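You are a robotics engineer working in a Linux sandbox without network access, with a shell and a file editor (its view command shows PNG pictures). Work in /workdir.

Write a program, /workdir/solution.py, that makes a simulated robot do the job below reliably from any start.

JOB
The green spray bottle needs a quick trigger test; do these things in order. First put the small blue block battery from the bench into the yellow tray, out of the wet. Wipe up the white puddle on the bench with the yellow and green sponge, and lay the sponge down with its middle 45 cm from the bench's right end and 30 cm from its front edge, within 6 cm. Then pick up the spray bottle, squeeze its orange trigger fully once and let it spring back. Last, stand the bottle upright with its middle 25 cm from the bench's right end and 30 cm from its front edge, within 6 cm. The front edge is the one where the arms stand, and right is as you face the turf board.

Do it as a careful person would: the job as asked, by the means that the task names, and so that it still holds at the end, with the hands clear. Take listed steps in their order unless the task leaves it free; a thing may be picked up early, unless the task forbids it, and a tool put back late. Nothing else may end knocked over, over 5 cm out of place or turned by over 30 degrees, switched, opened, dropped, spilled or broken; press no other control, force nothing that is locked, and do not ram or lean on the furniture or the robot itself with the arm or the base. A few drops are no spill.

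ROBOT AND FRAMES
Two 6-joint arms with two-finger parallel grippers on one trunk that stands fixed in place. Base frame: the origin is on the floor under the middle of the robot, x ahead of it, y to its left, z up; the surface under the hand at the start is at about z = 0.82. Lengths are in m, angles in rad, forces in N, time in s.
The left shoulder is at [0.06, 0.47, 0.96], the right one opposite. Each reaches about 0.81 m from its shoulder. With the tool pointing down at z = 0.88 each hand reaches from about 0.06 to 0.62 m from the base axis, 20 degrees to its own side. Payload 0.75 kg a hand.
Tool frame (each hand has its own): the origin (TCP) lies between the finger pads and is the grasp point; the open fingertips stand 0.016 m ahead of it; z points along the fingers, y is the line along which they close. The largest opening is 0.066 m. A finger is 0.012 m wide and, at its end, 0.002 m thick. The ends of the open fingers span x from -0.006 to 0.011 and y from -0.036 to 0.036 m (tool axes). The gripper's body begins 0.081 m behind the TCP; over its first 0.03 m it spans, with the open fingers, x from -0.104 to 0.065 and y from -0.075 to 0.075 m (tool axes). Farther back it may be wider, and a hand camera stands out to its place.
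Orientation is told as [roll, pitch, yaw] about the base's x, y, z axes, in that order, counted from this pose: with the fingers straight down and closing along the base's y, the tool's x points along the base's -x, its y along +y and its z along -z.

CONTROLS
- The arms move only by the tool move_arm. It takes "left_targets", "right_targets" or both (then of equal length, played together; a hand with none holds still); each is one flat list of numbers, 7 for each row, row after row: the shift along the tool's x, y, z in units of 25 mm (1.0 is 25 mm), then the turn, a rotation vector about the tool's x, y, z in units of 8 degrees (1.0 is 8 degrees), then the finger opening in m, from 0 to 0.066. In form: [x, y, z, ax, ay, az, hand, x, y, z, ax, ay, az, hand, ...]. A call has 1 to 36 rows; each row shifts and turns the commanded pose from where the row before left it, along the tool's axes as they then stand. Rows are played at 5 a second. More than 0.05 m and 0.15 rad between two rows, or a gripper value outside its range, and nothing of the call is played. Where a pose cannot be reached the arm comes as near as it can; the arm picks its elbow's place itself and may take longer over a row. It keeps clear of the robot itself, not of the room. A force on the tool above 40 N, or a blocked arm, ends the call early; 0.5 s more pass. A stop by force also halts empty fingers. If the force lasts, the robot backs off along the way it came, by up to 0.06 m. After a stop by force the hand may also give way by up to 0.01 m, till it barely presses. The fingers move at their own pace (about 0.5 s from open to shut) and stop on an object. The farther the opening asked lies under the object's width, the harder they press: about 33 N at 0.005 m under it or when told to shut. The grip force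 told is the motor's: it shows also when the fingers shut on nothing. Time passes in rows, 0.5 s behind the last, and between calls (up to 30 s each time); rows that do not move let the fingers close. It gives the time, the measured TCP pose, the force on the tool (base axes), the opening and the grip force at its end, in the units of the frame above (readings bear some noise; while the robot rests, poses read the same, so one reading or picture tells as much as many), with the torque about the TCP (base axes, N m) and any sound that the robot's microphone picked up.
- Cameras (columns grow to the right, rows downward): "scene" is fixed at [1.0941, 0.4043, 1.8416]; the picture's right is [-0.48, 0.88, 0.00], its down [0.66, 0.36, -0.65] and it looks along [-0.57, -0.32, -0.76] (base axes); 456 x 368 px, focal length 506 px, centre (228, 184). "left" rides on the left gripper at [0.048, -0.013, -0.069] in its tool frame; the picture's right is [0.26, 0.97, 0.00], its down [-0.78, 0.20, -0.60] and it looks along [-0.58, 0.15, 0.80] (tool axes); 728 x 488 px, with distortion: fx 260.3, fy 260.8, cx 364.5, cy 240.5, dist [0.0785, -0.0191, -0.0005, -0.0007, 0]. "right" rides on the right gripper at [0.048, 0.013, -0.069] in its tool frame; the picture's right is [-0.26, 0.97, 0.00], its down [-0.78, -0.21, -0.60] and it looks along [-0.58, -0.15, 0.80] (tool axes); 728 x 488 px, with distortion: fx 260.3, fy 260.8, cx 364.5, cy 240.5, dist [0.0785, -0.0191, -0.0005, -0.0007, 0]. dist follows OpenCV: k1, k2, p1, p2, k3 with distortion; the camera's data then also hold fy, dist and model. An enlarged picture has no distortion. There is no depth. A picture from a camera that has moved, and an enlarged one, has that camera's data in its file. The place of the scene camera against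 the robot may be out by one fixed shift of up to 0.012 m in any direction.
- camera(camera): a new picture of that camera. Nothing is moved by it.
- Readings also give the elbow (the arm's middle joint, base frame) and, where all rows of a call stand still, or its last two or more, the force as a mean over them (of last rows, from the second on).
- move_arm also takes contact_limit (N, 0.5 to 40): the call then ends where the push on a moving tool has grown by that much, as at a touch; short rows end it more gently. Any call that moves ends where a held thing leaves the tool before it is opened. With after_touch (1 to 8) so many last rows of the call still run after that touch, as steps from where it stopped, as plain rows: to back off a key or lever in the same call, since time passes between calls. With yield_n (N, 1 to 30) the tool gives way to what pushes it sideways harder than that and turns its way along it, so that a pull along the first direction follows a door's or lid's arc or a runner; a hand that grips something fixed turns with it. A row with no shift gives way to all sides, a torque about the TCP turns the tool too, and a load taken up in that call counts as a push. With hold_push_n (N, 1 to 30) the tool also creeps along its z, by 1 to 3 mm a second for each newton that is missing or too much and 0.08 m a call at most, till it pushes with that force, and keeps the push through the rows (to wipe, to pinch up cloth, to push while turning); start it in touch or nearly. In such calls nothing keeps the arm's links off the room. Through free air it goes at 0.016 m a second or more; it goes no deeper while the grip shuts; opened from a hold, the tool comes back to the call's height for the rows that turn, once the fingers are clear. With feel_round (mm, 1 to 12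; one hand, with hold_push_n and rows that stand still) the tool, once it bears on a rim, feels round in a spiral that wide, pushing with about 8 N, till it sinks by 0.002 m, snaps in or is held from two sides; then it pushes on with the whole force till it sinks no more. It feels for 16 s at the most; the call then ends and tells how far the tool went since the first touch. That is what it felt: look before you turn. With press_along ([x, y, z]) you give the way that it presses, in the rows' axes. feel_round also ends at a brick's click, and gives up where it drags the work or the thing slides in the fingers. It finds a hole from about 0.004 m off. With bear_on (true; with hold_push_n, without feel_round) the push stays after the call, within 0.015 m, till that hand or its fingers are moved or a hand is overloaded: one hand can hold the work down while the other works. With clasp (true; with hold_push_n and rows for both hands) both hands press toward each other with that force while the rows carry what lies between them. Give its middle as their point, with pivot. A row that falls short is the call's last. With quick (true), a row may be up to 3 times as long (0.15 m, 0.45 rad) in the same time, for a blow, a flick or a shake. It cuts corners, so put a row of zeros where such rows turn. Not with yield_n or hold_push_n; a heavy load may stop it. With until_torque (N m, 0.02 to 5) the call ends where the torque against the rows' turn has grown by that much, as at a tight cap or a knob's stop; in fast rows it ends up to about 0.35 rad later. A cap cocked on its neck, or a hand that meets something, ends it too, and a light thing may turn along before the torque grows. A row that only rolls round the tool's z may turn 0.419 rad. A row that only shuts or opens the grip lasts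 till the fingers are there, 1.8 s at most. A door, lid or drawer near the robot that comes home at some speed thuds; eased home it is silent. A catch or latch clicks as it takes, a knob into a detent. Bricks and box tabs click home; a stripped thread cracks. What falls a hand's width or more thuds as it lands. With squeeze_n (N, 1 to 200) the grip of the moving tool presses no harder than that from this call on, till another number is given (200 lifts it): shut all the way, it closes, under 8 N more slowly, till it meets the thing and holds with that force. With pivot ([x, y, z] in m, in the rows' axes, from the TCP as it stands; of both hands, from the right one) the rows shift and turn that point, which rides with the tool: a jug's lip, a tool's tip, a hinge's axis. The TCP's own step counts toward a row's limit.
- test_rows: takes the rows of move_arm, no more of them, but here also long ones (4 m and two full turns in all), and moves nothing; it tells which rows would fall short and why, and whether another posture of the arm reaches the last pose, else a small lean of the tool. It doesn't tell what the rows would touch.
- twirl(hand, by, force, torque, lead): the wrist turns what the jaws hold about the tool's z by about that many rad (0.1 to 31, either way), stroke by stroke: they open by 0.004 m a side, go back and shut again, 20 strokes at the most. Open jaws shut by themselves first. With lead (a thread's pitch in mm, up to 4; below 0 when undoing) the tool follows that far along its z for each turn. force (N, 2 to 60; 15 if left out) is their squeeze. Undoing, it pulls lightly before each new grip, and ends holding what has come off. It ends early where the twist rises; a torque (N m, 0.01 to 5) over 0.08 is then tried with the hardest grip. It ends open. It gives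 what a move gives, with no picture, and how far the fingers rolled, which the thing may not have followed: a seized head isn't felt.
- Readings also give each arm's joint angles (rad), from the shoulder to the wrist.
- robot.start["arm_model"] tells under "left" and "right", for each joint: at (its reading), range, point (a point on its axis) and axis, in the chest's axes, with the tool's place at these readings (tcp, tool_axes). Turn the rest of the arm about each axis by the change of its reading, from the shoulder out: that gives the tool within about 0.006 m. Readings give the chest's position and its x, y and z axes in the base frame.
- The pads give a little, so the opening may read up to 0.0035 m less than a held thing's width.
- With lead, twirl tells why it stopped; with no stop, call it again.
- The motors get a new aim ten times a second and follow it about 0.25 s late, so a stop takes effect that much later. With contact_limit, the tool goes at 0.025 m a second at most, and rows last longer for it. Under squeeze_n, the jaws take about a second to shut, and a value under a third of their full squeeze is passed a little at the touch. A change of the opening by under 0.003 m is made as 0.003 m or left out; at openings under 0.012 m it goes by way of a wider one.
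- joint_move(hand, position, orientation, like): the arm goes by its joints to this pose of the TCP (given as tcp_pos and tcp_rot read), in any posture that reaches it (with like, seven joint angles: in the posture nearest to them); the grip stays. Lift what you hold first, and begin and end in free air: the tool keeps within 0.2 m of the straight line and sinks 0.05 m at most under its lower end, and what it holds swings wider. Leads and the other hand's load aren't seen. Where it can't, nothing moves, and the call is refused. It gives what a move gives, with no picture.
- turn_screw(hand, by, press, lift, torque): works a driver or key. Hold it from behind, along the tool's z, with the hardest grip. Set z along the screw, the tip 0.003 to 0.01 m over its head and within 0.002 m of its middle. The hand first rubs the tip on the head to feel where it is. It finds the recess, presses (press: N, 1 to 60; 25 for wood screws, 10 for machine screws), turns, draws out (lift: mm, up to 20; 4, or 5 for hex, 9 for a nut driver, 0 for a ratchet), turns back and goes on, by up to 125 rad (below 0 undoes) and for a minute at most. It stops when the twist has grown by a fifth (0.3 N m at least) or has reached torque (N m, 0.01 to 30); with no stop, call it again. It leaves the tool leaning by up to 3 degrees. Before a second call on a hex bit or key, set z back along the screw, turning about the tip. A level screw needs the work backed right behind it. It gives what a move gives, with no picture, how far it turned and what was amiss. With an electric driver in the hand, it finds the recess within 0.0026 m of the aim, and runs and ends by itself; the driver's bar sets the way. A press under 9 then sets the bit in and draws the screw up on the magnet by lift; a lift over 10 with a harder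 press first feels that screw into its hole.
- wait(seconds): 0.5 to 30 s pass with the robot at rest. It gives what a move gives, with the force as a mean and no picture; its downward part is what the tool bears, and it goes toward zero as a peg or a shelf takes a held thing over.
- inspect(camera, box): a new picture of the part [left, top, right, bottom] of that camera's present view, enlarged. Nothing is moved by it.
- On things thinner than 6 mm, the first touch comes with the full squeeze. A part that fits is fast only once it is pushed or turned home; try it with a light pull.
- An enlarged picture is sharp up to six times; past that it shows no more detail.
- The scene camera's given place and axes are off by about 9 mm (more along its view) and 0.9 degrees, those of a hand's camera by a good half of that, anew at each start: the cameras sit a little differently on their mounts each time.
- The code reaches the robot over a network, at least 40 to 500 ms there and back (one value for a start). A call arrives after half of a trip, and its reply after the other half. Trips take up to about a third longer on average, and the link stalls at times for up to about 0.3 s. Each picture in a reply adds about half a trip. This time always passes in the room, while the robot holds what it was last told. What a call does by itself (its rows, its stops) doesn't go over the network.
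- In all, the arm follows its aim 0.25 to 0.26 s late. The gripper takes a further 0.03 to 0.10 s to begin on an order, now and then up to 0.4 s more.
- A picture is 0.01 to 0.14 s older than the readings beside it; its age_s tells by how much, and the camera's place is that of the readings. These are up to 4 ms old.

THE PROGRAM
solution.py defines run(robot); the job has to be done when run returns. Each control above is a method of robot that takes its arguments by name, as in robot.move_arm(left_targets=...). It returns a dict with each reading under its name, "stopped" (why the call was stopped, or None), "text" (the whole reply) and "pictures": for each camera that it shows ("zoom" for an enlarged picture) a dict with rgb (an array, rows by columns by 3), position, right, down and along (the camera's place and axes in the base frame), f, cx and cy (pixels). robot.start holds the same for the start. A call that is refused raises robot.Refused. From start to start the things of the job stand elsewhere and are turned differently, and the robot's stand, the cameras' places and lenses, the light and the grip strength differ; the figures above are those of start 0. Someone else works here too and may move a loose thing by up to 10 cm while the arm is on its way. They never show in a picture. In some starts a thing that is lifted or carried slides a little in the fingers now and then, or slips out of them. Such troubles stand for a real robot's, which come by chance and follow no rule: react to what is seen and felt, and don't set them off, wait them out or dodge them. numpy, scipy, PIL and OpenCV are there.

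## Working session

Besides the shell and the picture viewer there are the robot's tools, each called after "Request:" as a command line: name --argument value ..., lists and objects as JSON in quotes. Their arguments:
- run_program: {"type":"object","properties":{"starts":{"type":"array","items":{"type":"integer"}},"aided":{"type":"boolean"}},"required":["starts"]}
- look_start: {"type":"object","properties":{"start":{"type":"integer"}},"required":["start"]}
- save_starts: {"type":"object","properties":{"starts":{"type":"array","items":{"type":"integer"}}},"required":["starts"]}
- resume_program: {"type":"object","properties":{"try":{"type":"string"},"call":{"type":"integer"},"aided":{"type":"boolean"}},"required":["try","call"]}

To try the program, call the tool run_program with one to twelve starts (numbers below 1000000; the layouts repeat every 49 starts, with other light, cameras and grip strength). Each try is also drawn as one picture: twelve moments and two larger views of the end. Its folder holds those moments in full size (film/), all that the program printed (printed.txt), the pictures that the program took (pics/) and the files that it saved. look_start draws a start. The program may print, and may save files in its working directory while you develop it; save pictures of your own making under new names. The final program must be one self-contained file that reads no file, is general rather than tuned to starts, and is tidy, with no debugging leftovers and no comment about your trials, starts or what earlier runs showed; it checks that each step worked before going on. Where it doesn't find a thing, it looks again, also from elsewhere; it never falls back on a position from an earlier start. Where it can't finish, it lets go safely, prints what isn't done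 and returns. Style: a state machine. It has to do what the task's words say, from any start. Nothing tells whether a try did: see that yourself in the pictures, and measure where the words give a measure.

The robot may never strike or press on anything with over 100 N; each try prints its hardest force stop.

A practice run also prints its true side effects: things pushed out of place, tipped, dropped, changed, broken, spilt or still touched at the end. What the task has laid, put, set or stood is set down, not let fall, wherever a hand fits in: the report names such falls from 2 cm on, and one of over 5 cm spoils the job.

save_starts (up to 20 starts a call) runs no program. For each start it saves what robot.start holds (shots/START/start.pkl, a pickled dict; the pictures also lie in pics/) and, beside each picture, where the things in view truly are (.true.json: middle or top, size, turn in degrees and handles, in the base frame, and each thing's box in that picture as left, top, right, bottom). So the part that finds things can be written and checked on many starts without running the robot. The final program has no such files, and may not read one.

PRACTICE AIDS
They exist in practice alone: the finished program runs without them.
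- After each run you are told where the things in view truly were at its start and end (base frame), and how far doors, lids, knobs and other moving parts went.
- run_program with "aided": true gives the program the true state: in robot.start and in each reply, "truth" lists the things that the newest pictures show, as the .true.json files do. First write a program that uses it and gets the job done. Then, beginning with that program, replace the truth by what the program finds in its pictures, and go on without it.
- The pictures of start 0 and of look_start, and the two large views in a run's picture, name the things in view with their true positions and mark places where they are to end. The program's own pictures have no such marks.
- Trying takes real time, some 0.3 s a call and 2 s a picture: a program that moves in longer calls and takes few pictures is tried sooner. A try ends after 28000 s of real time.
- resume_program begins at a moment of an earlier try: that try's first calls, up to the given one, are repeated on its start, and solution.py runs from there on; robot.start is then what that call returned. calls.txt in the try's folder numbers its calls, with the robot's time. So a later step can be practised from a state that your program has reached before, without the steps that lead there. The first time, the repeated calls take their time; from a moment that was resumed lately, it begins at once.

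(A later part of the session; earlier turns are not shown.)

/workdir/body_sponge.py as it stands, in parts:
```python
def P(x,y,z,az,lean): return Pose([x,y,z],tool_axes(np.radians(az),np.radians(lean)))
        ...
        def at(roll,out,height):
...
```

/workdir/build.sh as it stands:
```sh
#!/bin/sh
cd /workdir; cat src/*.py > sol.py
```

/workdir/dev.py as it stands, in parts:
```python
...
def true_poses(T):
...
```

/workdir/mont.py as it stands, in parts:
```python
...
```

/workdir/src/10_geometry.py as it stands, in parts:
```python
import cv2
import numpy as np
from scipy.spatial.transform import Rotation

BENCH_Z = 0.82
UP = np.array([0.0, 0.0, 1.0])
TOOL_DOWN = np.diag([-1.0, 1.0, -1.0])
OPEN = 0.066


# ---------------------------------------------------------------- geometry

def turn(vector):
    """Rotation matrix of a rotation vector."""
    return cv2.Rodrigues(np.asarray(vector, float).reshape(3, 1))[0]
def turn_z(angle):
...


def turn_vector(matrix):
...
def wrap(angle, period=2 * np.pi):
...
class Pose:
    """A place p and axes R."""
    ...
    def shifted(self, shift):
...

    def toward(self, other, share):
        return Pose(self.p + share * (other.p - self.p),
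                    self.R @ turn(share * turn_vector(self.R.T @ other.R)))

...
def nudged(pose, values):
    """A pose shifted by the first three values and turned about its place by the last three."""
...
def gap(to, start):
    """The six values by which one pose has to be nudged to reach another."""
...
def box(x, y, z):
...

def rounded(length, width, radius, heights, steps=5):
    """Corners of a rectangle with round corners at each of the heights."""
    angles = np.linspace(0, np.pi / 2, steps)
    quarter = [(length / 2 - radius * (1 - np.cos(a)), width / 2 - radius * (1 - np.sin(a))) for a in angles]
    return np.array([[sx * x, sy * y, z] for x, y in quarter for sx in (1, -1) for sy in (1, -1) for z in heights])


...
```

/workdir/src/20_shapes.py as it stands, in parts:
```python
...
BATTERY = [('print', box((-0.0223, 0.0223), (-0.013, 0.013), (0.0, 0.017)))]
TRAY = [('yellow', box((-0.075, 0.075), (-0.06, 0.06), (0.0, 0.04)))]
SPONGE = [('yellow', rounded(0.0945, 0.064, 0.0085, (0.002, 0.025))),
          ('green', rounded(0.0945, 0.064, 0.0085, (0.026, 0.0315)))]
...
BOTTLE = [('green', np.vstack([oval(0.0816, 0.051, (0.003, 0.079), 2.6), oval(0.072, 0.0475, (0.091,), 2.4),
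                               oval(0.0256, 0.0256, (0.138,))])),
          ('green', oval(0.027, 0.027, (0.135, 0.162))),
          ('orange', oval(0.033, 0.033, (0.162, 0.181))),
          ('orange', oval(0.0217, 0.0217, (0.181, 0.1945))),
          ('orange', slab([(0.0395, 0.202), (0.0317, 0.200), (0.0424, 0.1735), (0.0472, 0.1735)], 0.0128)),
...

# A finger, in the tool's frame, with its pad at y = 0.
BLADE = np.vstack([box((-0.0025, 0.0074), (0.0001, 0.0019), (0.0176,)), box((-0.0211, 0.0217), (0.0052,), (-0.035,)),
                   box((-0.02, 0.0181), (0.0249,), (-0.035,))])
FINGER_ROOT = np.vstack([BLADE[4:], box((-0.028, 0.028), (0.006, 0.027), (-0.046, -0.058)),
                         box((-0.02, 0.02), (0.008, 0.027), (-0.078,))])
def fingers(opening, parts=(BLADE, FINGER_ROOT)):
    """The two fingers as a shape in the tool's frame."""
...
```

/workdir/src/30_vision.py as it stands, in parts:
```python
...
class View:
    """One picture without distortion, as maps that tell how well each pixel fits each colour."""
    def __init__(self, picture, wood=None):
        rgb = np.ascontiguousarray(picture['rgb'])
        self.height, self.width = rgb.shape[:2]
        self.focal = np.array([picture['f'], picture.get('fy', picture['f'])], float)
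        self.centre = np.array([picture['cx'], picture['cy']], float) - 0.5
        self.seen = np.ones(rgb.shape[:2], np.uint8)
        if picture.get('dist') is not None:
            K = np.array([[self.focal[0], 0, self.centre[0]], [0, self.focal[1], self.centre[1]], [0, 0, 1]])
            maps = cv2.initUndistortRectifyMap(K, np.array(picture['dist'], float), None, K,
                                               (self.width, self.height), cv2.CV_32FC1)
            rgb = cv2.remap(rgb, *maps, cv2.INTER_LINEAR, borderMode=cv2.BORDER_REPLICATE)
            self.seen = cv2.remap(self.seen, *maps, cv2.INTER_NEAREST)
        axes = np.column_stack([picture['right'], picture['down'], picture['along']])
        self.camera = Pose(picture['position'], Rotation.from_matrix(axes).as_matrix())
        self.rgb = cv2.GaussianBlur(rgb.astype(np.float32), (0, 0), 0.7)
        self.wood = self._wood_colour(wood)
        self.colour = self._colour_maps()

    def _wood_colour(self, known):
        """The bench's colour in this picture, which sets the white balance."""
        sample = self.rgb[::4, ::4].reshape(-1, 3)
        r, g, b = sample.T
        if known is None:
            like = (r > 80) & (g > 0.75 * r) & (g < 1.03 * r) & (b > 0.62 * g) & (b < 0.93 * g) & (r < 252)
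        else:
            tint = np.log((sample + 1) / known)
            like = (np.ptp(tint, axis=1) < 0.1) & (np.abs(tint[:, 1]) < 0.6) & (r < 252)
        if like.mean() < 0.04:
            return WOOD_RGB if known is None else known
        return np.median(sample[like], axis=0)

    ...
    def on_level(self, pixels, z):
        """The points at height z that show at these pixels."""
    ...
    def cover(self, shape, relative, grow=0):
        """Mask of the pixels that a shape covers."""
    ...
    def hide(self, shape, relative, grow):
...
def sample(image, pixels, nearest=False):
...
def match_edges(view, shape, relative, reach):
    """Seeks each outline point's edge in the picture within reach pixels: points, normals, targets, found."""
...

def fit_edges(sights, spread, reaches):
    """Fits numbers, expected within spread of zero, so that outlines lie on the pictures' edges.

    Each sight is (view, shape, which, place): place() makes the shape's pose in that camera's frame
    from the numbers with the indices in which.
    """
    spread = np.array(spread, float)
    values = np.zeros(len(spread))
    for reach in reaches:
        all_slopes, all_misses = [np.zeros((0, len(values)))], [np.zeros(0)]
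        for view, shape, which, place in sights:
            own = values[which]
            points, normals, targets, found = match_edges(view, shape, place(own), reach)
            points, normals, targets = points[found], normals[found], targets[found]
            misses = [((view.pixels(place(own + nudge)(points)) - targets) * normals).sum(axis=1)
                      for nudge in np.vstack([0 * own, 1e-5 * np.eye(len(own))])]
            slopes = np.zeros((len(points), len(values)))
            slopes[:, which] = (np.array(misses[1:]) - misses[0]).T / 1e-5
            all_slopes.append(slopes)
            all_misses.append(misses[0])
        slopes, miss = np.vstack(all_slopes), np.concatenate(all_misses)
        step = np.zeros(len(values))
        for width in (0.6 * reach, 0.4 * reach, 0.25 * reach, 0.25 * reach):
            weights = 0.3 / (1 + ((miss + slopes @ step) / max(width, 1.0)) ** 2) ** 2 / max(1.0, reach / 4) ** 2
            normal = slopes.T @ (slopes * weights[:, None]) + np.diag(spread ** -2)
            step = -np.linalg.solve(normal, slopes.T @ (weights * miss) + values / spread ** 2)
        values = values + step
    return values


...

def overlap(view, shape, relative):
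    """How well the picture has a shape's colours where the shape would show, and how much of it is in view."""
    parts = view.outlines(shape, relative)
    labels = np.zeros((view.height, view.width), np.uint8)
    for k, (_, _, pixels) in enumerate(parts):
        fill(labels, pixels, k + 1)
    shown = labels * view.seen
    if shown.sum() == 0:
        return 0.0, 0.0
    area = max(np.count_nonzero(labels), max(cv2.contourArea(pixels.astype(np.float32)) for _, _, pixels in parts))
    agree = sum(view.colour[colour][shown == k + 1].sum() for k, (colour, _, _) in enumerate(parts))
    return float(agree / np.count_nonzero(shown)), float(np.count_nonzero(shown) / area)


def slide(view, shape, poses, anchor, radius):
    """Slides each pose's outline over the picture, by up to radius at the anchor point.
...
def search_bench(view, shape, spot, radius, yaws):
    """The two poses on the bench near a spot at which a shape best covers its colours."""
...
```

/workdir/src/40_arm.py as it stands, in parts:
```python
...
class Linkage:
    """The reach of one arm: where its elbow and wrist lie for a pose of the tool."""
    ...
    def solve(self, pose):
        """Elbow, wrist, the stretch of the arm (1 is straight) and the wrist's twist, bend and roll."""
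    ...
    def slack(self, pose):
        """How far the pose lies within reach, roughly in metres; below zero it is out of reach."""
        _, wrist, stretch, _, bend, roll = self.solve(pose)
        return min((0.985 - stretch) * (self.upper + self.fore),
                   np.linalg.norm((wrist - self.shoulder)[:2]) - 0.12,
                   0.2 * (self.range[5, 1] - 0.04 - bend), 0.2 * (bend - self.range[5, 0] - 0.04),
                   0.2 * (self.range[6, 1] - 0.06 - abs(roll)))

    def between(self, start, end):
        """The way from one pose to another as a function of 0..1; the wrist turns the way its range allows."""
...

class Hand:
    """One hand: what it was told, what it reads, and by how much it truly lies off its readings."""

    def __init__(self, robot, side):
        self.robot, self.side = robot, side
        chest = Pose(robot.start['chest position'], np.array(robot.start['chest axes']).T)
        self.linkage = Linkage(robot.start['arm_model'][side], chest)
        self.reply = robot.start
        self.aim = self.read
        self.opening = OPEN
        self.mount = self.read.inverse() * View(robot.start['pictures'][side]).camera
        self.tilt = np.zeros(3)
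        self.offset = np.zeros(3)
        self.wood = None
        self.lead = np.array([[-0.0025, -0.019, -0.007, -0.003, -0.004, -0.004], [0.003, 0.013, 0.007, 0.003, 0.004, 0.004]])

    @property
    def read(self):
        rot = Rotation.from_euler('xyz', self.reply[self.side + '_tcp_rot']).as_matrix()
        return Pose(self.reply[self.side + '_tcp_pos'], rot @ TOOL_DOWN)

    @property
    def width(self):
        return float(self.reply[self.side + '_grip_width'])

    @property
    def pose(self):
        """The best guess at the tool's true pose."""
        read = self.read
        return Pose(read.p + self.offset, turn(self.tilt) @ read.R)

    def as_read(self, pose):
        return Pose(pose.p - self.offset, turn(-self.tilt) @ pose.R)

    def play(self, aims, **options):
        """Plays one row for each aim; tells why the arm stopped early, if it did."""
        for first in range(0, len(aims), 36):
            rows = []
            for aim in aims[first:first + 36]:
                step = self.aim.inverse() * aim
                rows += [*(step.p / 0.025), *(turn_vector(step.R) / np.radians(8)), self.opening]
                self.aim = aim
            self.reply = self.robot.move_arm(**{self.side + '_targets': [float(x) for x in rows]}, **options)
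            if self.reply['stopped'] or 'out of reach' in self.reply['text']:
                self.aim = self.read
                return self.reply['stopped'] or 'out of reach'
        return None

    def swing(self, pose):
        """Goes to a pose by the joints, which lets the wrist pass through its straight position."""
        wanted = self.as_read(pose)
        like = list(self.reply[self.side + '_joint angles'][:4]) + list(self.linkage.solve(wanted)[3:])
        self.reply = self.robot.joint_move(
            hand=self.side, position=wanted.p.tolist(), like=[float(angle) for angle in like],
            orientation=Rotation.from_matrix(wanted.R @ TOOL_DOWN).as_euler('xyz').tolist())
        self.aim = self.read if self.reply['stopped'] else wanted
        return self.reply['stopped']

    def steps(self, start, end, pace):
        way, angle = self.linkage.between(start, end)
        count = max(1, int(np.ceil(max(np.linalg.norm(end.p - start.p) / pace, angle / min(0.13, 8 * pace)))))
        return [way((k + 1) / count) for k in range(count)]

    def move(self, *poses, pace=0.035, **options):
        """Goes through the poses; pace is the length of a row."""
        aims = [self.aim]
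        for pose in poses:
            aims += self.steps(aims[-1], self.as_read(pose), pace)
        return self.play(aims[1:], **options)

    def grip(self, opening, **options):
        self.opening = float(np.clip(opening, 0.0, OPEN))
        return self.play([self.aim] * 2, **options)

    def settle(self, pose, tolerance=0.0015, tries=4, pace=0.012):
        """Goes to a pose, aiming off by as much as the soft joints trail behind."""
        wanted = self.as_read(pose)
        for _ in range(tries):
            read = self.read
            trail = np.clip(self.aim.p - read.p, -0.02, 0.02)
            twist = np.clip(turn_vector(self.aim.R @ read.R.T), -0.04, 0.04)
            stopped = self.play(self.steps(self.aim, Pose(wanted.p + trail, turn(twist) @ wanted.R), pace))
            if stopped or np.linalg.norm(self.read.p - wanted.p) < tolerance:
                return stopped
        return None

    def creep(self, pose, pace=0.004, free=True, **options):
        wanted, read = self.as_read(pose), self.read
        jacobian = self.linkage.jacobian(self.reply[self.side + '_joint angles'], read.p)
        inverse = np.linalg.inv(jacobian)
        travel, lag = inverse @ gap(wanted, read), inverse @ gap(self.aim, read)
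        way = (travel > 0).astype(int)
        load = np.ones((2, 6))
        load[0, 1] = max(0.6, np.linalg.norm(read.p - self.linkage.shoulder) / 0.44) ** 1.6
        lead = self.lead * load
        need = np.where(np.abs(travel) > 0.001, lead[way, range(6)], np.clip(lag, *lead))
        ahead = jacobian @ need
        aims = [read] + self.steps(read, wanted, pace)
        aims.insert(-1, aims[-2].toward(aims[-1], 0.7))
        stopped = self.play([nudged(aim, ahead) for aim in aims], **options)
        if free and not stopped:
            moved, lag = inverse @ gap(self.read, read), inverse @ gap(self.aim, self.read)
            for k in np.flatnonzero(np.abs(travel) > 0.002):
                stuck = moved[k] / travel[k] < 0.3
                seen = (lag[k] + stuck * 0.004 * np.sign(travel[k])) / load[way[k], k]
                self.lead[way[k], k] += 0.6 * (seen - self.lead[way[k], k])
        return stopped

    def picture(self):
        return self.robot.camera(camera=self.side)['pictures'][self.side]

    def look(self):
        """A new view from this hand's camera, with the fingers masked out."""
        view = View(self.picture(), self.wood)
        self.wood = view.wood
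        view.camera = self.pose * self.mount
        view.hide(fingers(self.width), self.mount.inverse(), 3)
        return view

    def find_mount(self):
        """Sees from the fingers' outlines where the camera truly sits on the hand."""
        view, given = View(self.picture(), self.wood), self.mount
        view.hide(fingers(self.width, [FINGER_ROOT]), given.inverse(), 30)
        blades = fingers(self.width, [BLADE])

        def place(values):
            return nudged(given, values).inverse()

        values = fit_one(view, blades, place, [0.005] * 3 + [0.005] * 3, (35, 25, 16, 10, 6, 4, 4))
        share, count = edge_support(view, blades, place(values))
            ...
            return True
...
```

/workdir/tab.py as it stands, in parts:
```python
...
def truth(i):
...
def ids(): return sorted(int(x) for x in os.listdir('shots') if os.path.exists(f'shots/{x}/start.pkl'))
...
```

```bash
cd /workdir; cat >> dev.py <<'E'
def layout(i):
    T=truth(i); P=true_poses(T)
    if 'bench top' not in T: return P,None,None
    b=T['bench top']['top']; return P,b[0]-.375,b[1]-.72
E
cat > t14.py <<'E'
from dev import *
for i in ids():
    if i in (50,51) : continue
    T=truth(i); P,f,r=layout(i)
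    if f is None: print(i,'no bench',list(P)); continue
    row=[t['centre'][0]-o for n,t in T.items() for k,o in (('catch cup',0),('filter head',.005),('brown nozzle',.01),('green nozzle',.015)) if k in n]
    d=lambda k,y: np.linalg.norm(P[k].p[:2]-[.06,y]) if k in P else 0
    print(i,'f %.2f r %.2f row %.2f'%(f,r,(min(row)-f) if row else 0),'bat x %.2f gap %.2f dL %.2f dR %.2f'%(P['battery'].p[0]-f,min(row)-P['battery'].p[0] if row else 0,d('battery',.47),d('battery',-.47)),'tray %.2f sp %.2f bot %.2f'%(d('tray',.47),d('sponge',.47),d('bottle',-.47)),'goalS %.2f goalB %.2f'%(np.hypot(f+.24,r-.02),np.hypot(f+.24,r+.72)))
E
python3 t14.py
```

```text
0 f 0.24 r -0.35 row 0.00 bat x 0.39 gap 0.00 dL 0.70 dR 0.78 tray 0.54 sp 0.42 bot 0.47 goalS 0.61 goalB 0.61
1 f 0.24 r -0.35 row 0.45 bat x 0.33 gap 0.12 dL 0.58 dR 0.84 tray 0.49 sp 0.39 bot 0.46 goalS 0.61 goalB 0.61
2 f 0.24 r -0.35 row 0.48 bat x 0.35 gap 0.13 dL 0.61 dR 0.83 tray 0.52 sp 0.43 bot 0.36 goalS 0.61 goalB 0.61
3 f 0.24 r -0.25 row 0.47 bat x 0.41 gap 0.06 dL 0.68 dR 0.85 tray 0.52 sp 0.33 bot 0.41 goalS 0.55 goalB 0.67
4 f 0.24 r -0.40 row 0.48 bat x 0.27 gap 0.21 dL 0.63 dR 0.67 tray 0.57 sp 0.43 bot 0.33 goalS 0.64 goalB 0.58
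5 f 0.19 r -0.35 row 0.47 bat x 0.37 gap 0.10 dL 0.70 dR 0.68 tray 0.50 sp 0.38 bot 0.43 goalS 0.57 goalB 0.57
6 f 0.24 r -0.35 row 0.48 bat x 0.34 gap 0.14 dL 0.71 dR 0.70 tray 0.54 sp 0.39 bot 0.47 goalS 0.61 goalB 0.61
7 f 0.29 r -0.35 row 0.00 bat x 0.31 gap 0.00 dL 0.73 dR 0.70 tray 0.54 sp 0.41 bot 0.43 goalS 0.65 goalB 0.65
8 f 0.19 r -0.35 row 0.49 bat x 0.26 gap 0.22 dL 0.49 dR 0.76 tray 0.41 sp 0.45 bot 0.29 goalS 0.57 goalB 0.57
9 f 0.24 r -0.30 row 0.49 bat x 0.25 gap 0.24 dL 0.54 dR 0.75 tray 0.51 sp 0.37 bot 0.46 goalS 0.58 goalB 0.64
10 f 0.24 r -0.35 row 0.49 bat x 0.34 gap 0.16 dL 0.72 dR 0.68 tray 0.55 sp 0.42 bot 0.42 goalS 0.61 goalB 0.61
11 f 0.24 r -0.35 row 0.47 bat x 0.37 gap 0.10 dL 0.65 dR 0.81 tray 0.53 sp 0.38 bot 0.45 goalS 0.61 goalB 0.61
12 f 0.19 r -0.30 row 0.48 bat x 0.36 gap 0.12 dL 0.68 dR 0.68 tray 0.42 sp 0.40 bot 0.45 goalS 0.54 goalB 0.60
13 f 0.24 r -0.45 row 0.45 bat x 0.36 gap 0.10 dL 0.76 dR 0.67 tray 0.51 sp 0.42 bot 0.40 goalS 0.67 goalB 0.55
14 f 0.24 r -0.45 row 0.49 bat x 0.42 gap 0.07 dL 0.83 dR 0.70 tray 0.52 sp 0.43 bot 0.33 goalS 0.67 goalB 0.55
15 f 0.24 r -0.35 row 0.47 bat x 0.25 gap 0.22 dL 0.54 dR 0.75 tray 0.54 sp 0.40 bot 0.47 goalS 0.61 goalB 0.61
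16 f 0.24 r -0.35 row 0.00 bat x 0.28 gap 0.00 dL 0.58 dR 0.74 tray 0.58 sp 0.36 bot 0.37 goalS 0.61 goalB 0.61
17 no bench ['battery', 'tray', 'sponge', 'bottle']
18 no bench ['battery', 'tray', 'sponge', 'bottle']
19 f 0.24 r -0.35 row 0.48 bat x 0.37 gap 0.11 dL 0.67 dR 0.79 tray 0.51 sp 0.36 bot 0.39 goalS 0.61 goalB 0.61
20 f 0.24 r -0.45 row 0.00 bat x 0.34 gap 0.00 dL 0.74 dR 0.67 tray 0.57 sp 0.54 bot 0.30 goalS 0.67 goalB 0.55
21 f 0.29 r -0.30 row 0.49 bat x 0.33 gap 0.16 dL 0.63 dR 0.86 tray 0.59 sp 0.42 bot 0.49 goalS 0.62 goalB 0.68
22 f 0.24 r -0.40 row 0.45 bat x 0.27 gap 0.18 dL 0.65 dR 0.65 tray 0.50 sp 0.40 bot 0.32 goalS 0.64 goalB 0.58
23 f 0.24 r -0.30 row 0.49 bat x 0.39 gap 0.10 dL 0.68 dR 0.81 tray 0.53 sp 0.35 bot 0.48 goalS 0.58 goalB 0.64
24 no bench ['battery', 'tray', 'sponge', 'bottle']
25 f 0.19 r -0.35 row 0.49 bat x 0.41 gap 0.08 dL 0.65 dR 0.79 tray 0.48 sp 0.32 bot 0.40 goalS 0.57 goalB 0.57
26 f 0.24 r -0.30 row 0.47 bat x 0.39 gap 0.09 dL 0.68 dR 0.80 tray 0.53 sp 0.41 bot 0.37 goalS 0.58 goalB 0.64
27 f 0.24 r -0.35 row 0.48 bat x 0.39 gap 0.10 dL 0.71 dR 0.77 tray 0.53 sp 0.34 bot 0.40 goalS 0.61 goalB 0.61
28 f 0.19 r -0.35 row 0.48 bat x 0.25 gap 0.23 dL 0.66 dR 0.56 tray 0.50 sp 0.33 bot 0.45 goalS 0.57 goalB 0.57
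29 f 0.24 r -0.35 row 0.00 bat x 0.31 gap 0.00 dL 0.71 dR 0.64 tray 0.49 sp 0.52 bot 0.51 goalS 0.61 goalB 0.61
31 f 0.24 r -0.40 row 0.00 bat x 0.33 gap 0.00 dL 0.71 dR 0.67 tray 0.52 sp 0.49 bot 0.35 goalS 0.64 goalB 0.58
32 f 0.24 r -0.35 row 0.48 bat x 0.39 gap 0.08 dL 0.70 dR 0.79 tray 0.47 sp 0.42 bot 0.47 goalS 0.61 goalB 0.61
33 f 0.24 r -0.40 row 0.47 bat x 0.30 gap 0.17 dL 0.67 dR 0.68 tray 0.56 sp 0.39 bot 0.34 goalS 0.64 goalB 0.58
34 f 0.29 r -0.30 row 0.00 bat x 0.34 gap 0.00 dL 0.68 dR 0.82 tray 0.53 sp 0.39 bot 0.59 goalS 0.62 goalB 0.68
35 f 0.29 r -0.40 row 0.00 bat x 0.33 gap 0.00 dL 0.82 dR 0.66 tray 0.60 sp 0.50 bot 0.48 goalS 0.68 goalB 0.62
36 no bench ['battery', 'tray', 'sponge', 'bottle']
37 f 0.24 r -0.45 row 0.49 bat x 0.42 gap 0.07 dL 0.83 dR 0.71 tray 0.50 sp 0.47 bot 0.28 goalS 0.67 goalB 0.55
38 f 0.24 r -0.35 row 0.00 bat x 0.33 gap 0.00 dL 0.68 dR 0.71 tray 0.49 sp 0.41 bot 0.37 goalS 0.61 goalB 0.61
39 f 0.29 r -0.35 row 0.44 bat x 0.36 gap 0.08 dL 0.71 dR 0.81 tray 0.50 sp 0.37 bot 0.51 goalS 0.65 goalB 0.65
40 no bench ['battery', 'tray', 'sponge', 'bottle']
41 f 0.29 r -0.35 row 0.00 bat x 0.25 gap 0.00 dL 0.69 dR 0.66 tray 0.60 sp 0.47 bot 0.49 goalS 0.65 goalB 0.65
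42 f 0.19 r -0.40 row 0.47 bat x 0.35 gap 0.12 dL 0.70 dR 0.64 tray 0.53 sp 0.43 bot 0.45 goalS 0.60 goalB 0.54
43 f 0.24 r -0.35 row 0.44 bat x 0.25 gap 0.19 dL 0.67 dR 0.61 tray 0.44 sp 0.36 bot 0.34 goalS 0.61 goalB 0.61
44 f 0.19 r -0.35 row 0.49 bat x 0.38 gap 0.12 dL 0.62 dR 0.77 tray 0.52 sp 0.42 bot 0.32 goalS 0.57 goalB 0.57
45 f 0.24 r -0.35 row 0.00 bat x 0.30 gap 0.00 dL 0.62 dR 0.73 tray 0.49 sp 0.42 bot 0.50 goalS 0.61 goalB 0.61
46 f 0.24 r -0.30 row 0.49 bat x 0.37 gap 0.12 dL 0.62 dR 0.85 tray 0.49 sp 0.36 bot 0.49 goalS 0.58 goalB 0.64
47 f 0.29 r -0.35 row 0.00 bat x 0.36 gap 0.00 dL 0.70 dR 0.82 tray 0.57 sp 0.39 bot 0.51 goalS 0.65 goalB 0.65
48 f 0.24 r -0.30 row 0.47 bat x 0.38 gap 0.09 dL 0.61 dR 0.89 tray 0.46 sp 0.36 bot 0.53 goalS 0.58 goalB 0.64
79 f 0.24 r -0.40 row 0.47 bat x 0.26 gap 0.21 dL 0.61 dR 0.69 tray 0.49 sp 0.49 bot 0.35 goalS 0.64 goalB 0.58
```

```bash
cd /workdir; sed -i 's/b\[1\]-.72/b[1]-.77/' dev.py; mkdir -p old; cp -r src old/src1; python3 - <<'E'
g=open('src/10_geometry.py').read()
g=g.replace('''import cv2
import numpy as np
''','''from collections import Counter, namedtuple
from itertools import product

import cv2
import numpy as np
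''')
g=g.replace('''OPEN = 0.066

''','''OPEN = 0.066


class Setback(Exception):
    """A step did not go as planned."""

''')
g=g.replace('''    def toward(self''','''    def raised(self, height):
        return self.shifted(height * UP)

    def above(self, distance):
        """This pose drawn back halfway between its own z and the vertical."""
        way = UP - self.R[:, 2]
        return self.shifted(distance * way / np.linalg.norm(way))

    def moved(self, values):
        """This pose shifted along the bench and turned about the vertical."""
        return Pose(self.p + [values[0], values[1], 0.0], turn_z(values[2]) @ self.R)

    def toward(self''')
g=g.replace('''def rounded(''','''def lattice(x, y, z, step=0.02):
    """Points that fill a box."""
    return box(*(np.linspace(low, high, int(np.ceil((high - low) / step)) + 1) for low, high in (x, y, z)))


def rounded(''')
open('src/10_geometry.py','w').write(g)
s=open('src/20_shapes.py').read()
s=s.replace('''
# A finger, in''','''
# The colour to look for, the height and the size of that colour's patch, and the turn after which it looks the same.
Kind = namedtuple('Kind', 'shape colour height size period')
KINDS = {'battery': Kind(BATTERY, 'blue', 0.012, 0.03, np.pi), 'tray': Kind(TRAY, 'yellow', 0.02, 0.125, np.pi),
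         'sponge': Kind(SPONGE, 'green', 0.03, 0.072, np.pi), 'bottle': Kind(BOTTLE, 'green', 0.07, 0.08, 2 * np.pi)}

# A finger, in''')
s+='''

FINGERTIP = np.array([0.0074, 0.0, 0.0176])
GRIPPER_BODY = np.vstack([lattice((-0.033, 0.033), (-0.075, 0.075), (-0.1, -0.078), 0.023),
                          lattice((-0.11, -0.05), (-0.025, 0.025), (-0.14, -0.085), 0.028),
                          lattice((0.045, 0.068), (-0.03, 0.03), (-0.095, -0.068), 0.028)])


def finger_points(opening):
    """Points along the edges of both fingers."""
    blade = [BLADE[tip] + share * (BLADE[root] - BLADE[tip])
             for tip, root in ((0, 4), (2, 5), (1, 6), (3, 7)) for share in (0.0, 0.25, 0.5, 0.75)]
    return np.vstack([corners for _, corners in fingers(opening, (np.array(blade), FINGER_ROOT))])
'''
open('src/20_shapes.py','w').write(s)

v=open('src/30_vision.py').read()
v=v.replace('''        self.camera = Pose(picture['position'], Rotation.from_matrix(axes).as_matrix())
''','''        self.tool = Pose(picture['position'], Rotation.from_matrix(axes).as_matrix())
        self.mount = Pose(np.zeros(3), np.eye(3))
''')
v=v.replace('''    def _wood_colour(self, known):''','''    @property
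    def camera(self):
        return self.tool * self.mount

    def _wood_colour(self, known):''')
a=v.index("def fit_edges("); b=v.index("def overlap(")
v=v[:a]+'''def misses(view, relative, points, normals, targets):
    return ((view.pixels(relative(points)) - targets) * normals).sum(axis=1)


def improve(matches, values, spread, widths):
    """One robust least-squares step for numbers that are expected within spread of zero.

    Each match is (view, edges, which, place): place() makes the shape's pose in that camera's frame
    from the numbers with the indices in which.
    """
    all_slopes, all_misses = [], []
    for view, edges, which, place in matches:
        own = values[which]
        tried = np.array([misses(view, place(own + nudge), *edges)
                          for nudge in np.vstack([0 * own, 1e-5 * np.eye(len(own))])])
        all_slopes.append(np.zeros((tried.shape[1], len(values))))
        all_slopes[-1][:, which] = (tried[1:] - tried[0]).T / 1e-5
        all_misses.append(tried[0])
    slopes, miss = np.vstack(all_slopes), np.concatenate(all_misses)
    step = np.zeros(len(values))
    for width in widths:
        weights = 0.3 / (1 + ((miss + slopes @ step) / max(width, 1.0)) ** 2) ** 2 / max(1.0, widths[-1]) ** 2
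        normal = slopes.T @ (slopes * weights[:, None]) + np.diag(spread ** -2)
        step = -np.linalg.solve(normal, slopes.T @ (weights * miss) + values / spread ** 2)
    return values + step


Fit = namedtuple('Fit', 'values share edges')


def fit_edges(view, shape, place, spread, reaches=(20, 14, 10, 6, 4, 4)):
    """Fits the numbers of place() so that a shape's outline lies on the picture's edges.

    Gives the numbers, the share of the visible outline that then lies on edges, and those edges.
    """
    values = np.zeros(len(spread))
    for reach in reaches:
        *edges, found = match_edges(view, shape, place(values), reach)
        values = improve([(view, [column[found] for column in edges], np.arange(len(values)), place)],
                         values, np.array(spread), reach * np.array([0.6, 0.4, 0.25, 0.25]))
    *edges, found = match_edges(view, shape, place(values), 4)
    good = found & (np.abs(misses(view, place(values), *edges)) < 2.5)
    return Fit(values, float(good.sum() / max(len(good), 1)), [column[good] for column in edges])


'''+v[b:]
v=v.rstrip()+'''


# The pose of a thing on the bench in one view, and what that tells about the height and tilt of the hand.
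Sighting = namedtuple('Sighting', 'view pose correction edges score')


def sight(view, name, spot, radius, yaws, tilt):
    """The best fit of a thing that stands on the bench near a spot, or None; tilt is the doubt in the hand's."""
    shape, best = KINDS[name].shape, None
    for pose in search_bench(view, shape, spot, radius, yaws):
        def place(values, pose=pose):
            return (nudged(view.tool, np.r_[0, 0, values[3:], 0]) * view.mount).inverse() * pose.moved(values)

        fit = fit_edges(view, shape, place, [0.02, 0.02, 0.3, 0.005, tilt, tilt])
        agree, shown = overlap(view, shape, place(fit.values))
        score = fit.share ** 2 * agree * np.sqrt(shown * len(fit.edges[0]))
        if (fit.share > 0.55 and agree > 0.55 and shown > 0.25 and len(fit.edges[0]) > 10
                and abs(fit.values[3]) < 0.02 and (best is None or score > best.score)):
            best = Sighting(view, pose.moved(fit.values), np.r_[0, 0, fit.values[3:], 0], fit.edges, score)
    return best


def sightings(view, name, tilt):
    """Every place in a view at which a patch of a thing's colour fits that thing, the best first."""
    kind, found = KINDS[name], []
    mask = cv2.morphologyEx((view.colour[kind.colour] > 0.5).astype(np.uint8) & view.seen, cv2.MORPH_CLOSE,
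                            np.ones((5, 5), np.uint8))
    _, _, stats, middles = cv2.connectedComponentsWithStats(mask)
    for area, middle in zip(stats[1:, cv2.CC_STAT_AREA], middles[1:]):
        spot = view.on_level(middle, BENCH_Z + kind.height)
        size = np.sqrt(area) * view.camera.inverse()(spot)[2] / view.focal[0]
        if area > 12 and 0.35 < size / kind.size < 2.2 and 0.12 < spot[0] < 0.8 and -0.6 < spot[1] < 0.65:
            found.append(sight(view, name, spot, 0.7 * kind.size, np.arange(0, kind.period, np.pi / 12), tilt))
    return sorted(filter(None, found), key=lambda sighting: -sighting.score)


def agreeing(found, period):
    """The strongest group of sightings that show a thing at one place and turn, the best first."""
    found = sorted(found, key=lambda sighting: -sighting.score)
    groups = [[lead] + [other for other in found if other.view is not lead.view
                        and np.linalg.norm(other.pose.p - lead.pose.p) < 0.06
                        and abs(wrap(other.pose.yaw - lead.pose.yaw, period)) < 0.35] for lead in found]
    return max(groups, key=lambda group: sum(sighting.score for sighting in group), default=[])


def adjust(views, groups, tilt):
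    """Fits the errors of both hands and the poses of the things to all sightings at once.

    views holds each hand's views and groups each thing's sightings. The views are corrected;
    the result is each hand's error and each thing's pose.
    """
    spread, matches = [], []

    def unknowns(*spreads):
        spread.extend(spreads)
        return list(range(len(spread) - len(spreads), len(spread)))

    of_hand = {hand: unknowns(0.004, 0.004, 0.006, tilt, tilt, tilt) for hand in views}
    of_view = {view: of_hand[hand] + unknowns(0.002, 0.002, 0.003, 0.012, 0.012, 0.012)
               for hand in views for view in views[hand]}
    of_thing = {name: unknowns(0.05, 0.05, 0.3) for name in groups}
    for name, group in groups.items():
        lead = group[0].pose
        for view, pose, _, edges, _ in group:
            twin = lead.moved([0, 0, pose.yaw - lead.yaw - wrap(pose.yaw - lead.yaw, KINDS[name].period)])

            def place(values, view=view, twin=twin):
                return (nudged(view.tool, values[:6] + values[6:12]) * view.mount).inverse() * twin.moved(values[12:])

            matches.append((view, edges, of_view[view] + of_thing[name], place))
    values = np.zeros(len(spread))
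    for width in (40, 15, 6, 3, 2) if matches else ():
        values = improve(matches, values, np.array(spread), [width] * 2)
    for view, which in of_view.items():
        view.tool = nudged(view.tool, values[which[:6]] + values[which[6:]])
    return ({hand: values[which] for hand, which in of_hand.items()},
            {name: groups[name][0].pose.moved(values[which]) for name, which in of_thing.items()})


def fit_free(view, shape, guess, middle, radius):
    """Fits a shape in all six ways near a guess, turning it about its point middle: the pose and the edges' share."""
    anchor = guess(middle)
    for _, _, pixel in slide(view, shape, [guess], anchor, radius):
        anchor = view.camera(np.append((pixel - view.centre) / view.focal, 1) * view.camera.inverse()(anchor)[2])

    def pose(values):
        return nudged(Pose(anchor, guess.R), values) * Pose(-np.array(middle), np.eye(3))

    fit = fit_edges(view, shape, lambda values: view.camera.inverse() * pose(values), [0.008] * 3 + [0.06] * 3)
    return pose(fit.values), fit.share


def colour_at(views, colour, points, things):
    """How well points have a colour, as the views show that see them past the things, and how well they are seen."""
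    total, weight = np.zeros(points.shape[:-1]), np.zeros(points.shape[:-1])
    for view in views:
        clear = view.seen
        for name, pose in things.items():
            clear = clear & (1 - view.cover(KINDS[name].shape, view.camera.inverse() * pose, 5))
        local = view.camera.inverse()(points)
        pixels = np.clip(view.pixels(local), -1e4, 1e4)
        steepness = (view.camera.p[2] - points[..., 2]) / np.linalg.norm(local, axis=-1)
        sharpness = sample(clear, pixels, True) * (local[..., 2] > 0.03) * np.clip(steepness, 0, 1) ** 3
        total += sharpness * sample(view.colour[colour], pixels)
        weight += sharpness
    return total / (weight + 1e-9), weight


def level_grid(x, y, step, z=BENCH_Z):
    xs, ys = np.meshgrid(np.arange(*x, step), np.arange(*y, step), indexing='ij')
    return np.dstack([xs, ys, np.full_like(xs, z)])


def wood_begins(wood, weight, places):
    """The place along the first axis at which the bench's wood begins, or None."""
    seen = weight > 0.1
    profile = ((2 * wood - 1) * seen).sum(axis=1) / (seen.sum(axis=1) + 5)
    steps = np.correlate(profile, np.repeat([-1.0, 1.0], 8) / 16, 'valid')
    best = int(np.argmax(steps))
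    return float(places[best + 7:best + 9].mean()) if steps[best] > 0.55 else None
'''
open('src/30_vision.py','w').write(v)

s=open('src/40_arm.py').read()
s=s.replace('''                   0.2 * (self.range[5, 1] - 0.04 - bend), 0.2 * (bend - self.range[5, 0] - 0.04),''','''                   0.2 * (self.range[5, 1] - 0.04 - bend), 0.2 * (abs(bend) - 0.2),''')
s=s[:s.index("class Hand:")]+'''class Hand:
    """One hand: what it was told, what it reads, and by how much it truly lies off its readings."""

    def __init__(self, robot, side):
        self.robot, self.side = robot, side
        chest = Pose(robot.start['chest position'], np.array(robot.start['chest axes']).T)
        self.linkage = Linkage(robot.start['arm_model'][side], chest)
        self.reply = robot.start
        self.aim = self.read
        self.opening = OPEN
        self.mount = self.read.inverse() * View(robot.start['pictures'][side]).camera
        self.mount_found = False
        self.error = np.zeros(6)
        self.wood = None
        # By how much each joint's aim has to lead it against friction, going down and going up in angle.
        self.lead = np.array([[-0.0025, -0.019, -0.007, -0.003, -0.004, -0.004],
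                              [0.003, 0.013, 0.007, 0.003, 0.004, 0.004]])

    @property
    def read(self):
        rot = Rotation.from_euler('xyz', self.reply[self.side + '_tcp_rot']).as_matrix()
        return Pose(self.reply[self.side + '_tcp_pos'], rot @ TOOL_DOWN)

    @property
    def width(self):
        return float(self.reply[self.side + '_grip_width'])

    @property
    def holding(self):
        return self.width > 0.01 and self.reply[self.side + '_gripper_force'] > 1.5 and self.opening < self.width + 0.001

    @property
    def pose(self):
        """The best guess at the tool's true pose."""
        return nudged(self.read, self.error)

    def as_read(self, pose):
        return nudged(pose, -self.error)

    def play(self, aims, **options):
        """Plays one row for each aim."""
        for first in range(0, len(aims), 36):
            rows = []
            for aim in aims[first:first + 36]:
                step = self.aim.inverse() * aim
                rows += [*(step.p / 0.025), *(turn_vector(step.R) / np.radians(8)), self.opening]
                self.aim = aim
            self.aim, aim = self.read, self.aim
            self.reply = self.robot.move_arm(**{self.side + '_targets': [float(x) for x in rows]}, **options)
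            self._arrived(aim)

    def _arrived(self, aim):
        stopped = self.reply['stopped'] or ('out of reach' in self.reply['text'] and 'out of reach')
        self.aim = self.read if stopped else aim
        if stopped:
            raise Setback(f'the {self.side} arm stopped: {stopped}')

    def steps(self, start, end, pace):
        way, angle = self.linkage.between(start, end)
        count = max(1, int(np.ceil(max(np.linalg.norm(end.p - start.p) / pace, angle / min(0.13, 8 * pace)))))
        return [way((k + 1) / count) for k in range(count)]

    def move(self, *poses, pace=0.03, **options):
        """Goes through the poses; pace is the length of a row."""
        aims = [self.aim]
        for pose in poses:
            aims += self.steps(aims[-1], self.as_read(pose), pace)
        self.play(aims[1:], **options)

    def swing(self, pose):
        """Goes to a pose by the joints, which lets the wrist pass through its straight position."""
        wanted = self.as_read(pose)
        like = list(self.reply[self.side + '_joint angles'][:4]) + list(self.linkage.solve(wanted)[3:])
        self.reply = self.robot.joint_move(
            hand=self.side, position=wanted.p.tolist(), like=[float(angle) for angle in like],
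            orientation=Rotation.from_matrix(wanted.R @ TOOL_DOWN).as_euler('xyz').tolist())
        self._arrived(wanted)

    def creep(self, pose, pace=0.005, free=True):
        """Goes a short way exactly, each joint aiming ahead by its friction; in free air that is learnt anew."""
        wanted, read = self.as_read(pose), self.read
        jacobian = self.linkage.jacobian(self.reply[self.side + '_joint angles'], read.p)
        inverse = np.linalg.pinv(jacobian, 0.004)
        travel, lag = inverse @ gap(wanted, read), inverse @ gap(self.aim, read)
        way = (travel > 0).astype(int)
        load = np.ones((2, 6))
        load[0, 1] = max(0.6, np.linalg.norm(read.p - self.linkage.shoulder) / 0.44) ** 1.6
        lead = self.lead * load
        ahead = jacobian @ np.where(np.abs(travel) > 0.001, lead[way, range(6)], np.clip(lag, *lead))
        aims = [read] + self.steps(read, wanted, pace)
        aims.insert(-1, aims[-2].toward(aims[-1], 0.7))
        aims = [nudged(aim, ahead) for aim in aims]
        self.play(self.steps(self.aim, aims[0], 0.04) + aims[1:])
        if free:
            moved, lag = inverse @ gap(self.read, read), inverse @ gap(self.aim, self.read)
            for k in np.flatnonzero(np.abs(travel) > 0.002):
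                stuck = moved[k] / travel[k] < 0.3
                seen = (lag[k] + stuck * 0.004 * np.sign(travel[k])) / load[way[k], k]
                self.lead[way[k], k] += 0.6 * np.clip(seen - self.lead[way[k], k], -0.012, 0.012)

    def settle(self, pose, tolerance=0.0013, pace=0.005):
        for _ in range(3):
            self.creep(pose, pace)
            if np.abs(self.pose.p - pose.p).max() < tolerance:
                break

    def touch_down(self, pose):
        """Lowers what is held onto what lies under it, expected at pose, till the hand stays behind its aim."""
        self.settle(pose.raised(0.012), 0.003, 0.008)
        for height in np.arange(0.004, -0.025, -0.005):
            self.creep(pose.raised(height), 0.004, free=False)
            if self.pose.p[2] - pose.p[2] - height > 0.0045:
                return
        raise Setback('nothing was felt under the hand')

    def grip(self, opening):
        self.opening = float(np.clip(opening, 0.0, OPEN))
        self.play([self.aim] * 3)

    def look(self):
        """A new view from this hand's camera, with the fingers masked out."""
        view = View(self.robot.camera(camera=self.side)['pictures'][self.side], self.wood)
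        self.wood = view.wood
        if not self.mount_found:
            self._find_mount(view)
        view.tool, view.mount = self.pose, self.mount
        view.hide(fingers(self.width), self.mount.inverse(), 3)
        return view

    def _find_mount(self, view):
        """Sees from the fingers' outlines where the camera truly sits on the hand."""
        given, seen = self.mount, view.seen
        view.hide(fingers(self.width, [FINGER_ROOT]), given.inverse(), 30)
        fit = fit_edges(view, fingers(self.width, [BLADE]), lambda values: nudged(given, values).inverse(),
                        [0.005] * 6, (35, 25, 16, 10, 6, 4, 4))
        view.seen = seen
        if fit.share > 0.7 and len(fit.edges[0]) > 100:
            self.mount, self.mount_found = nudged(given, fit.values), True
'''
open('src/40_arm.py','w').write(s)
E
cat > src/50_plan.py <<'E'


# ---------------------------------------------------------------- planning

def block(pose, low, high):
    """An obstacle: a box between two corners in a pose's frame."""
    low, high = np.array(low, float), np.array(high, float)
    return pose((low + high) / 2), pose.R, (high - low) / 2


def blocks_of(shape, pose):
    return [block(pose, corners.min(axis=0), corners.max(axis=0)) for _, corners in shape]


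def points_of(shape):
    return np.vstack([lattice(*zip(corners.min(axis=0), corners.max(axis=0)), 0.035) for _, corners in shape])


def distance(points, blocks):
    """From each point to the nearest block; below zero inside one."""
    middles, axes, halves = (np.array(column) for column in zip(*blocks))
    outside = np.abs((points - middles[:, None]) @ axes) - halves[:, None]
    return (np.linalg.norm(np.maximum(outside, 0), axis=2) + np.minimum(outside.max(axis=2), 0)).min(axis=0)


class Planner:
    """Finds poses and ways at which one arm, with what it holds, is within reach and clear of the blocks."""

    def __init__(self, hand, blocks, opening, load=()):
        self.hand, self.blocks = hand, blocks
        self.points = np.vstack([GRIPPER_BODY, finger_points(opening), np.reshape(load, (-1, 3))])

    def room(self, pose):
        """The least clearance at a pose; too little reach counts as too little clearance."""
        linkage, read = self.hand.linkage, self.hand.as_read(pose)
        reach = 3 * linkage.slack(read) + 0.012
        if reach < -0.03:
            return reach
        elbow, wrist = linkage.solve(read)[:2]
        arm = np.vstack([np.linspace(pose([0, 0, -0.13]), pose([0, 0, -linkage.hand]), 3), np.linspace(wrist, elbow, 7)])
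        points = pose(self.points)
        gaps = distance(np.vstack([arm, points]), self.blocks)
        return min(reach, gaps[:len(arm)].min() - 0.045, gaps[len(arm):].min(),
                   points[:len(GRIPPER_BODY), 2].min() - BENCH_Z)

    def best(self, options, margin=0.012, ample=0.03):
        """Of the options (cost, poses, result), the cheapest result at whose poses there is room, or None.

        The lack of ample room adds one to the cost for each millimetre.
        """
        best, least = None, np.inf
        for cost, poses, result in sorted(options, key=lambda option: option[0]):
            if cost >= least:
                break
            room = ample
            for pose in poses:
                room = min(room, self.room(pose)) if room >= margin else room
            if room >= margin and cost + 1000 * (ample - room) < least:
                best, least = result, cost + 1000 * (ample - room)
        return best

    def spare(self, path, ends, enough):
        """By how much a path has more room than it needs; near its ends it may have as little as they do."""
        least = np.inf
        for start, end in zip(path, path[1:]):
            way, angle = self.hand.linkage.between(start, end)
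            count = int(max(np.linalg.norm(end.p - start.p) / 0.02, angle / 0.12)) + 1
            for share in np.arange(1, count + 1) / count:
                pose = way(share)
                need = min(0.028, *(room - 0.002 + 0.2 * np.linalg.norm(pose.p - at.p) for at, room in ends))
                least = min(least, self.room(pose) - need)
                if least < enough:
                    return least
        return least

    def route(self, goal):
        """The poses of a short way from where the hand is to the goal."""
        start = self.hand.pose
        paths = [[]]
        for height in (0.03, 0.06, 0.1, 0.15, 0.22):
            level = max(start.p[2], goal.p[2]) + height - 0.03
            firsts = (start.raised(height), start.above(height), start.raised(level - start.p[2]))
            lasts = (goal.raised(height), goal.above(height), goal.raised(level - goal.p[2]))
            paths += [[pose] for pose in firsts + lasts] + [list(pair) for pair in zip(firsts, lasts)]
        way, random = self.hand.linkage.between(start, goal)[0], np.random.default_rng(0)
        for _ in range(150):
            via = way(random.uniform()).shifted(random.uniform([-0.2, -0.2, 0.0], [0.1, 0.2, 0.2]) * random.uniform())
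            paths += [[via], [start.above(0.06), via, goal.above(0.06)]]
        paths = [[start] + path + [goal] for path in paths]
        paths.sort(key=lambda path: np.linalg.norm(np.diff([pose.p for pose in path], axis=0), axis=1).sum())
        ends = [(pose, self.room(pose)) for pose in (start, goal)]
        best, most = None, -0.016
        for path in paths:
            spare = self.spare(path, ends, most)
            if spare > most:
                best, most = path[1:], spare
            if most >= 0:
                break
        if best is None:
            raise Setback(f'the {self.hand.side} arm has no free way')
        return best

    def go(self, goal, pace=0.03):
        self.hand.move(*self.route(goal), pace=pace)
E
./build.sh; python3 -c "import sol; print(len(sol.GRIPPER_BODY), len(sol.finger_points(.06)), len(sol.points_of(sol.BOTTLE))); print(sol.BLADE)"
```

```text
116 64 132
[[-0.0025  0.0001  0.0176]
 [-0.0025  0.0019  0.0176]
 [ 0.0074  0.0001  0.0176]
 [ 0.0074  0.0019  0.0176]
 [-0.0211  0.0052 -0.035 ]
 [ 0.0217  0.0052 -0.035 ]
 [-0.02    0.0249 -0.035 ]
 [ 0.0181  0.0249 -0.035 ]]
```

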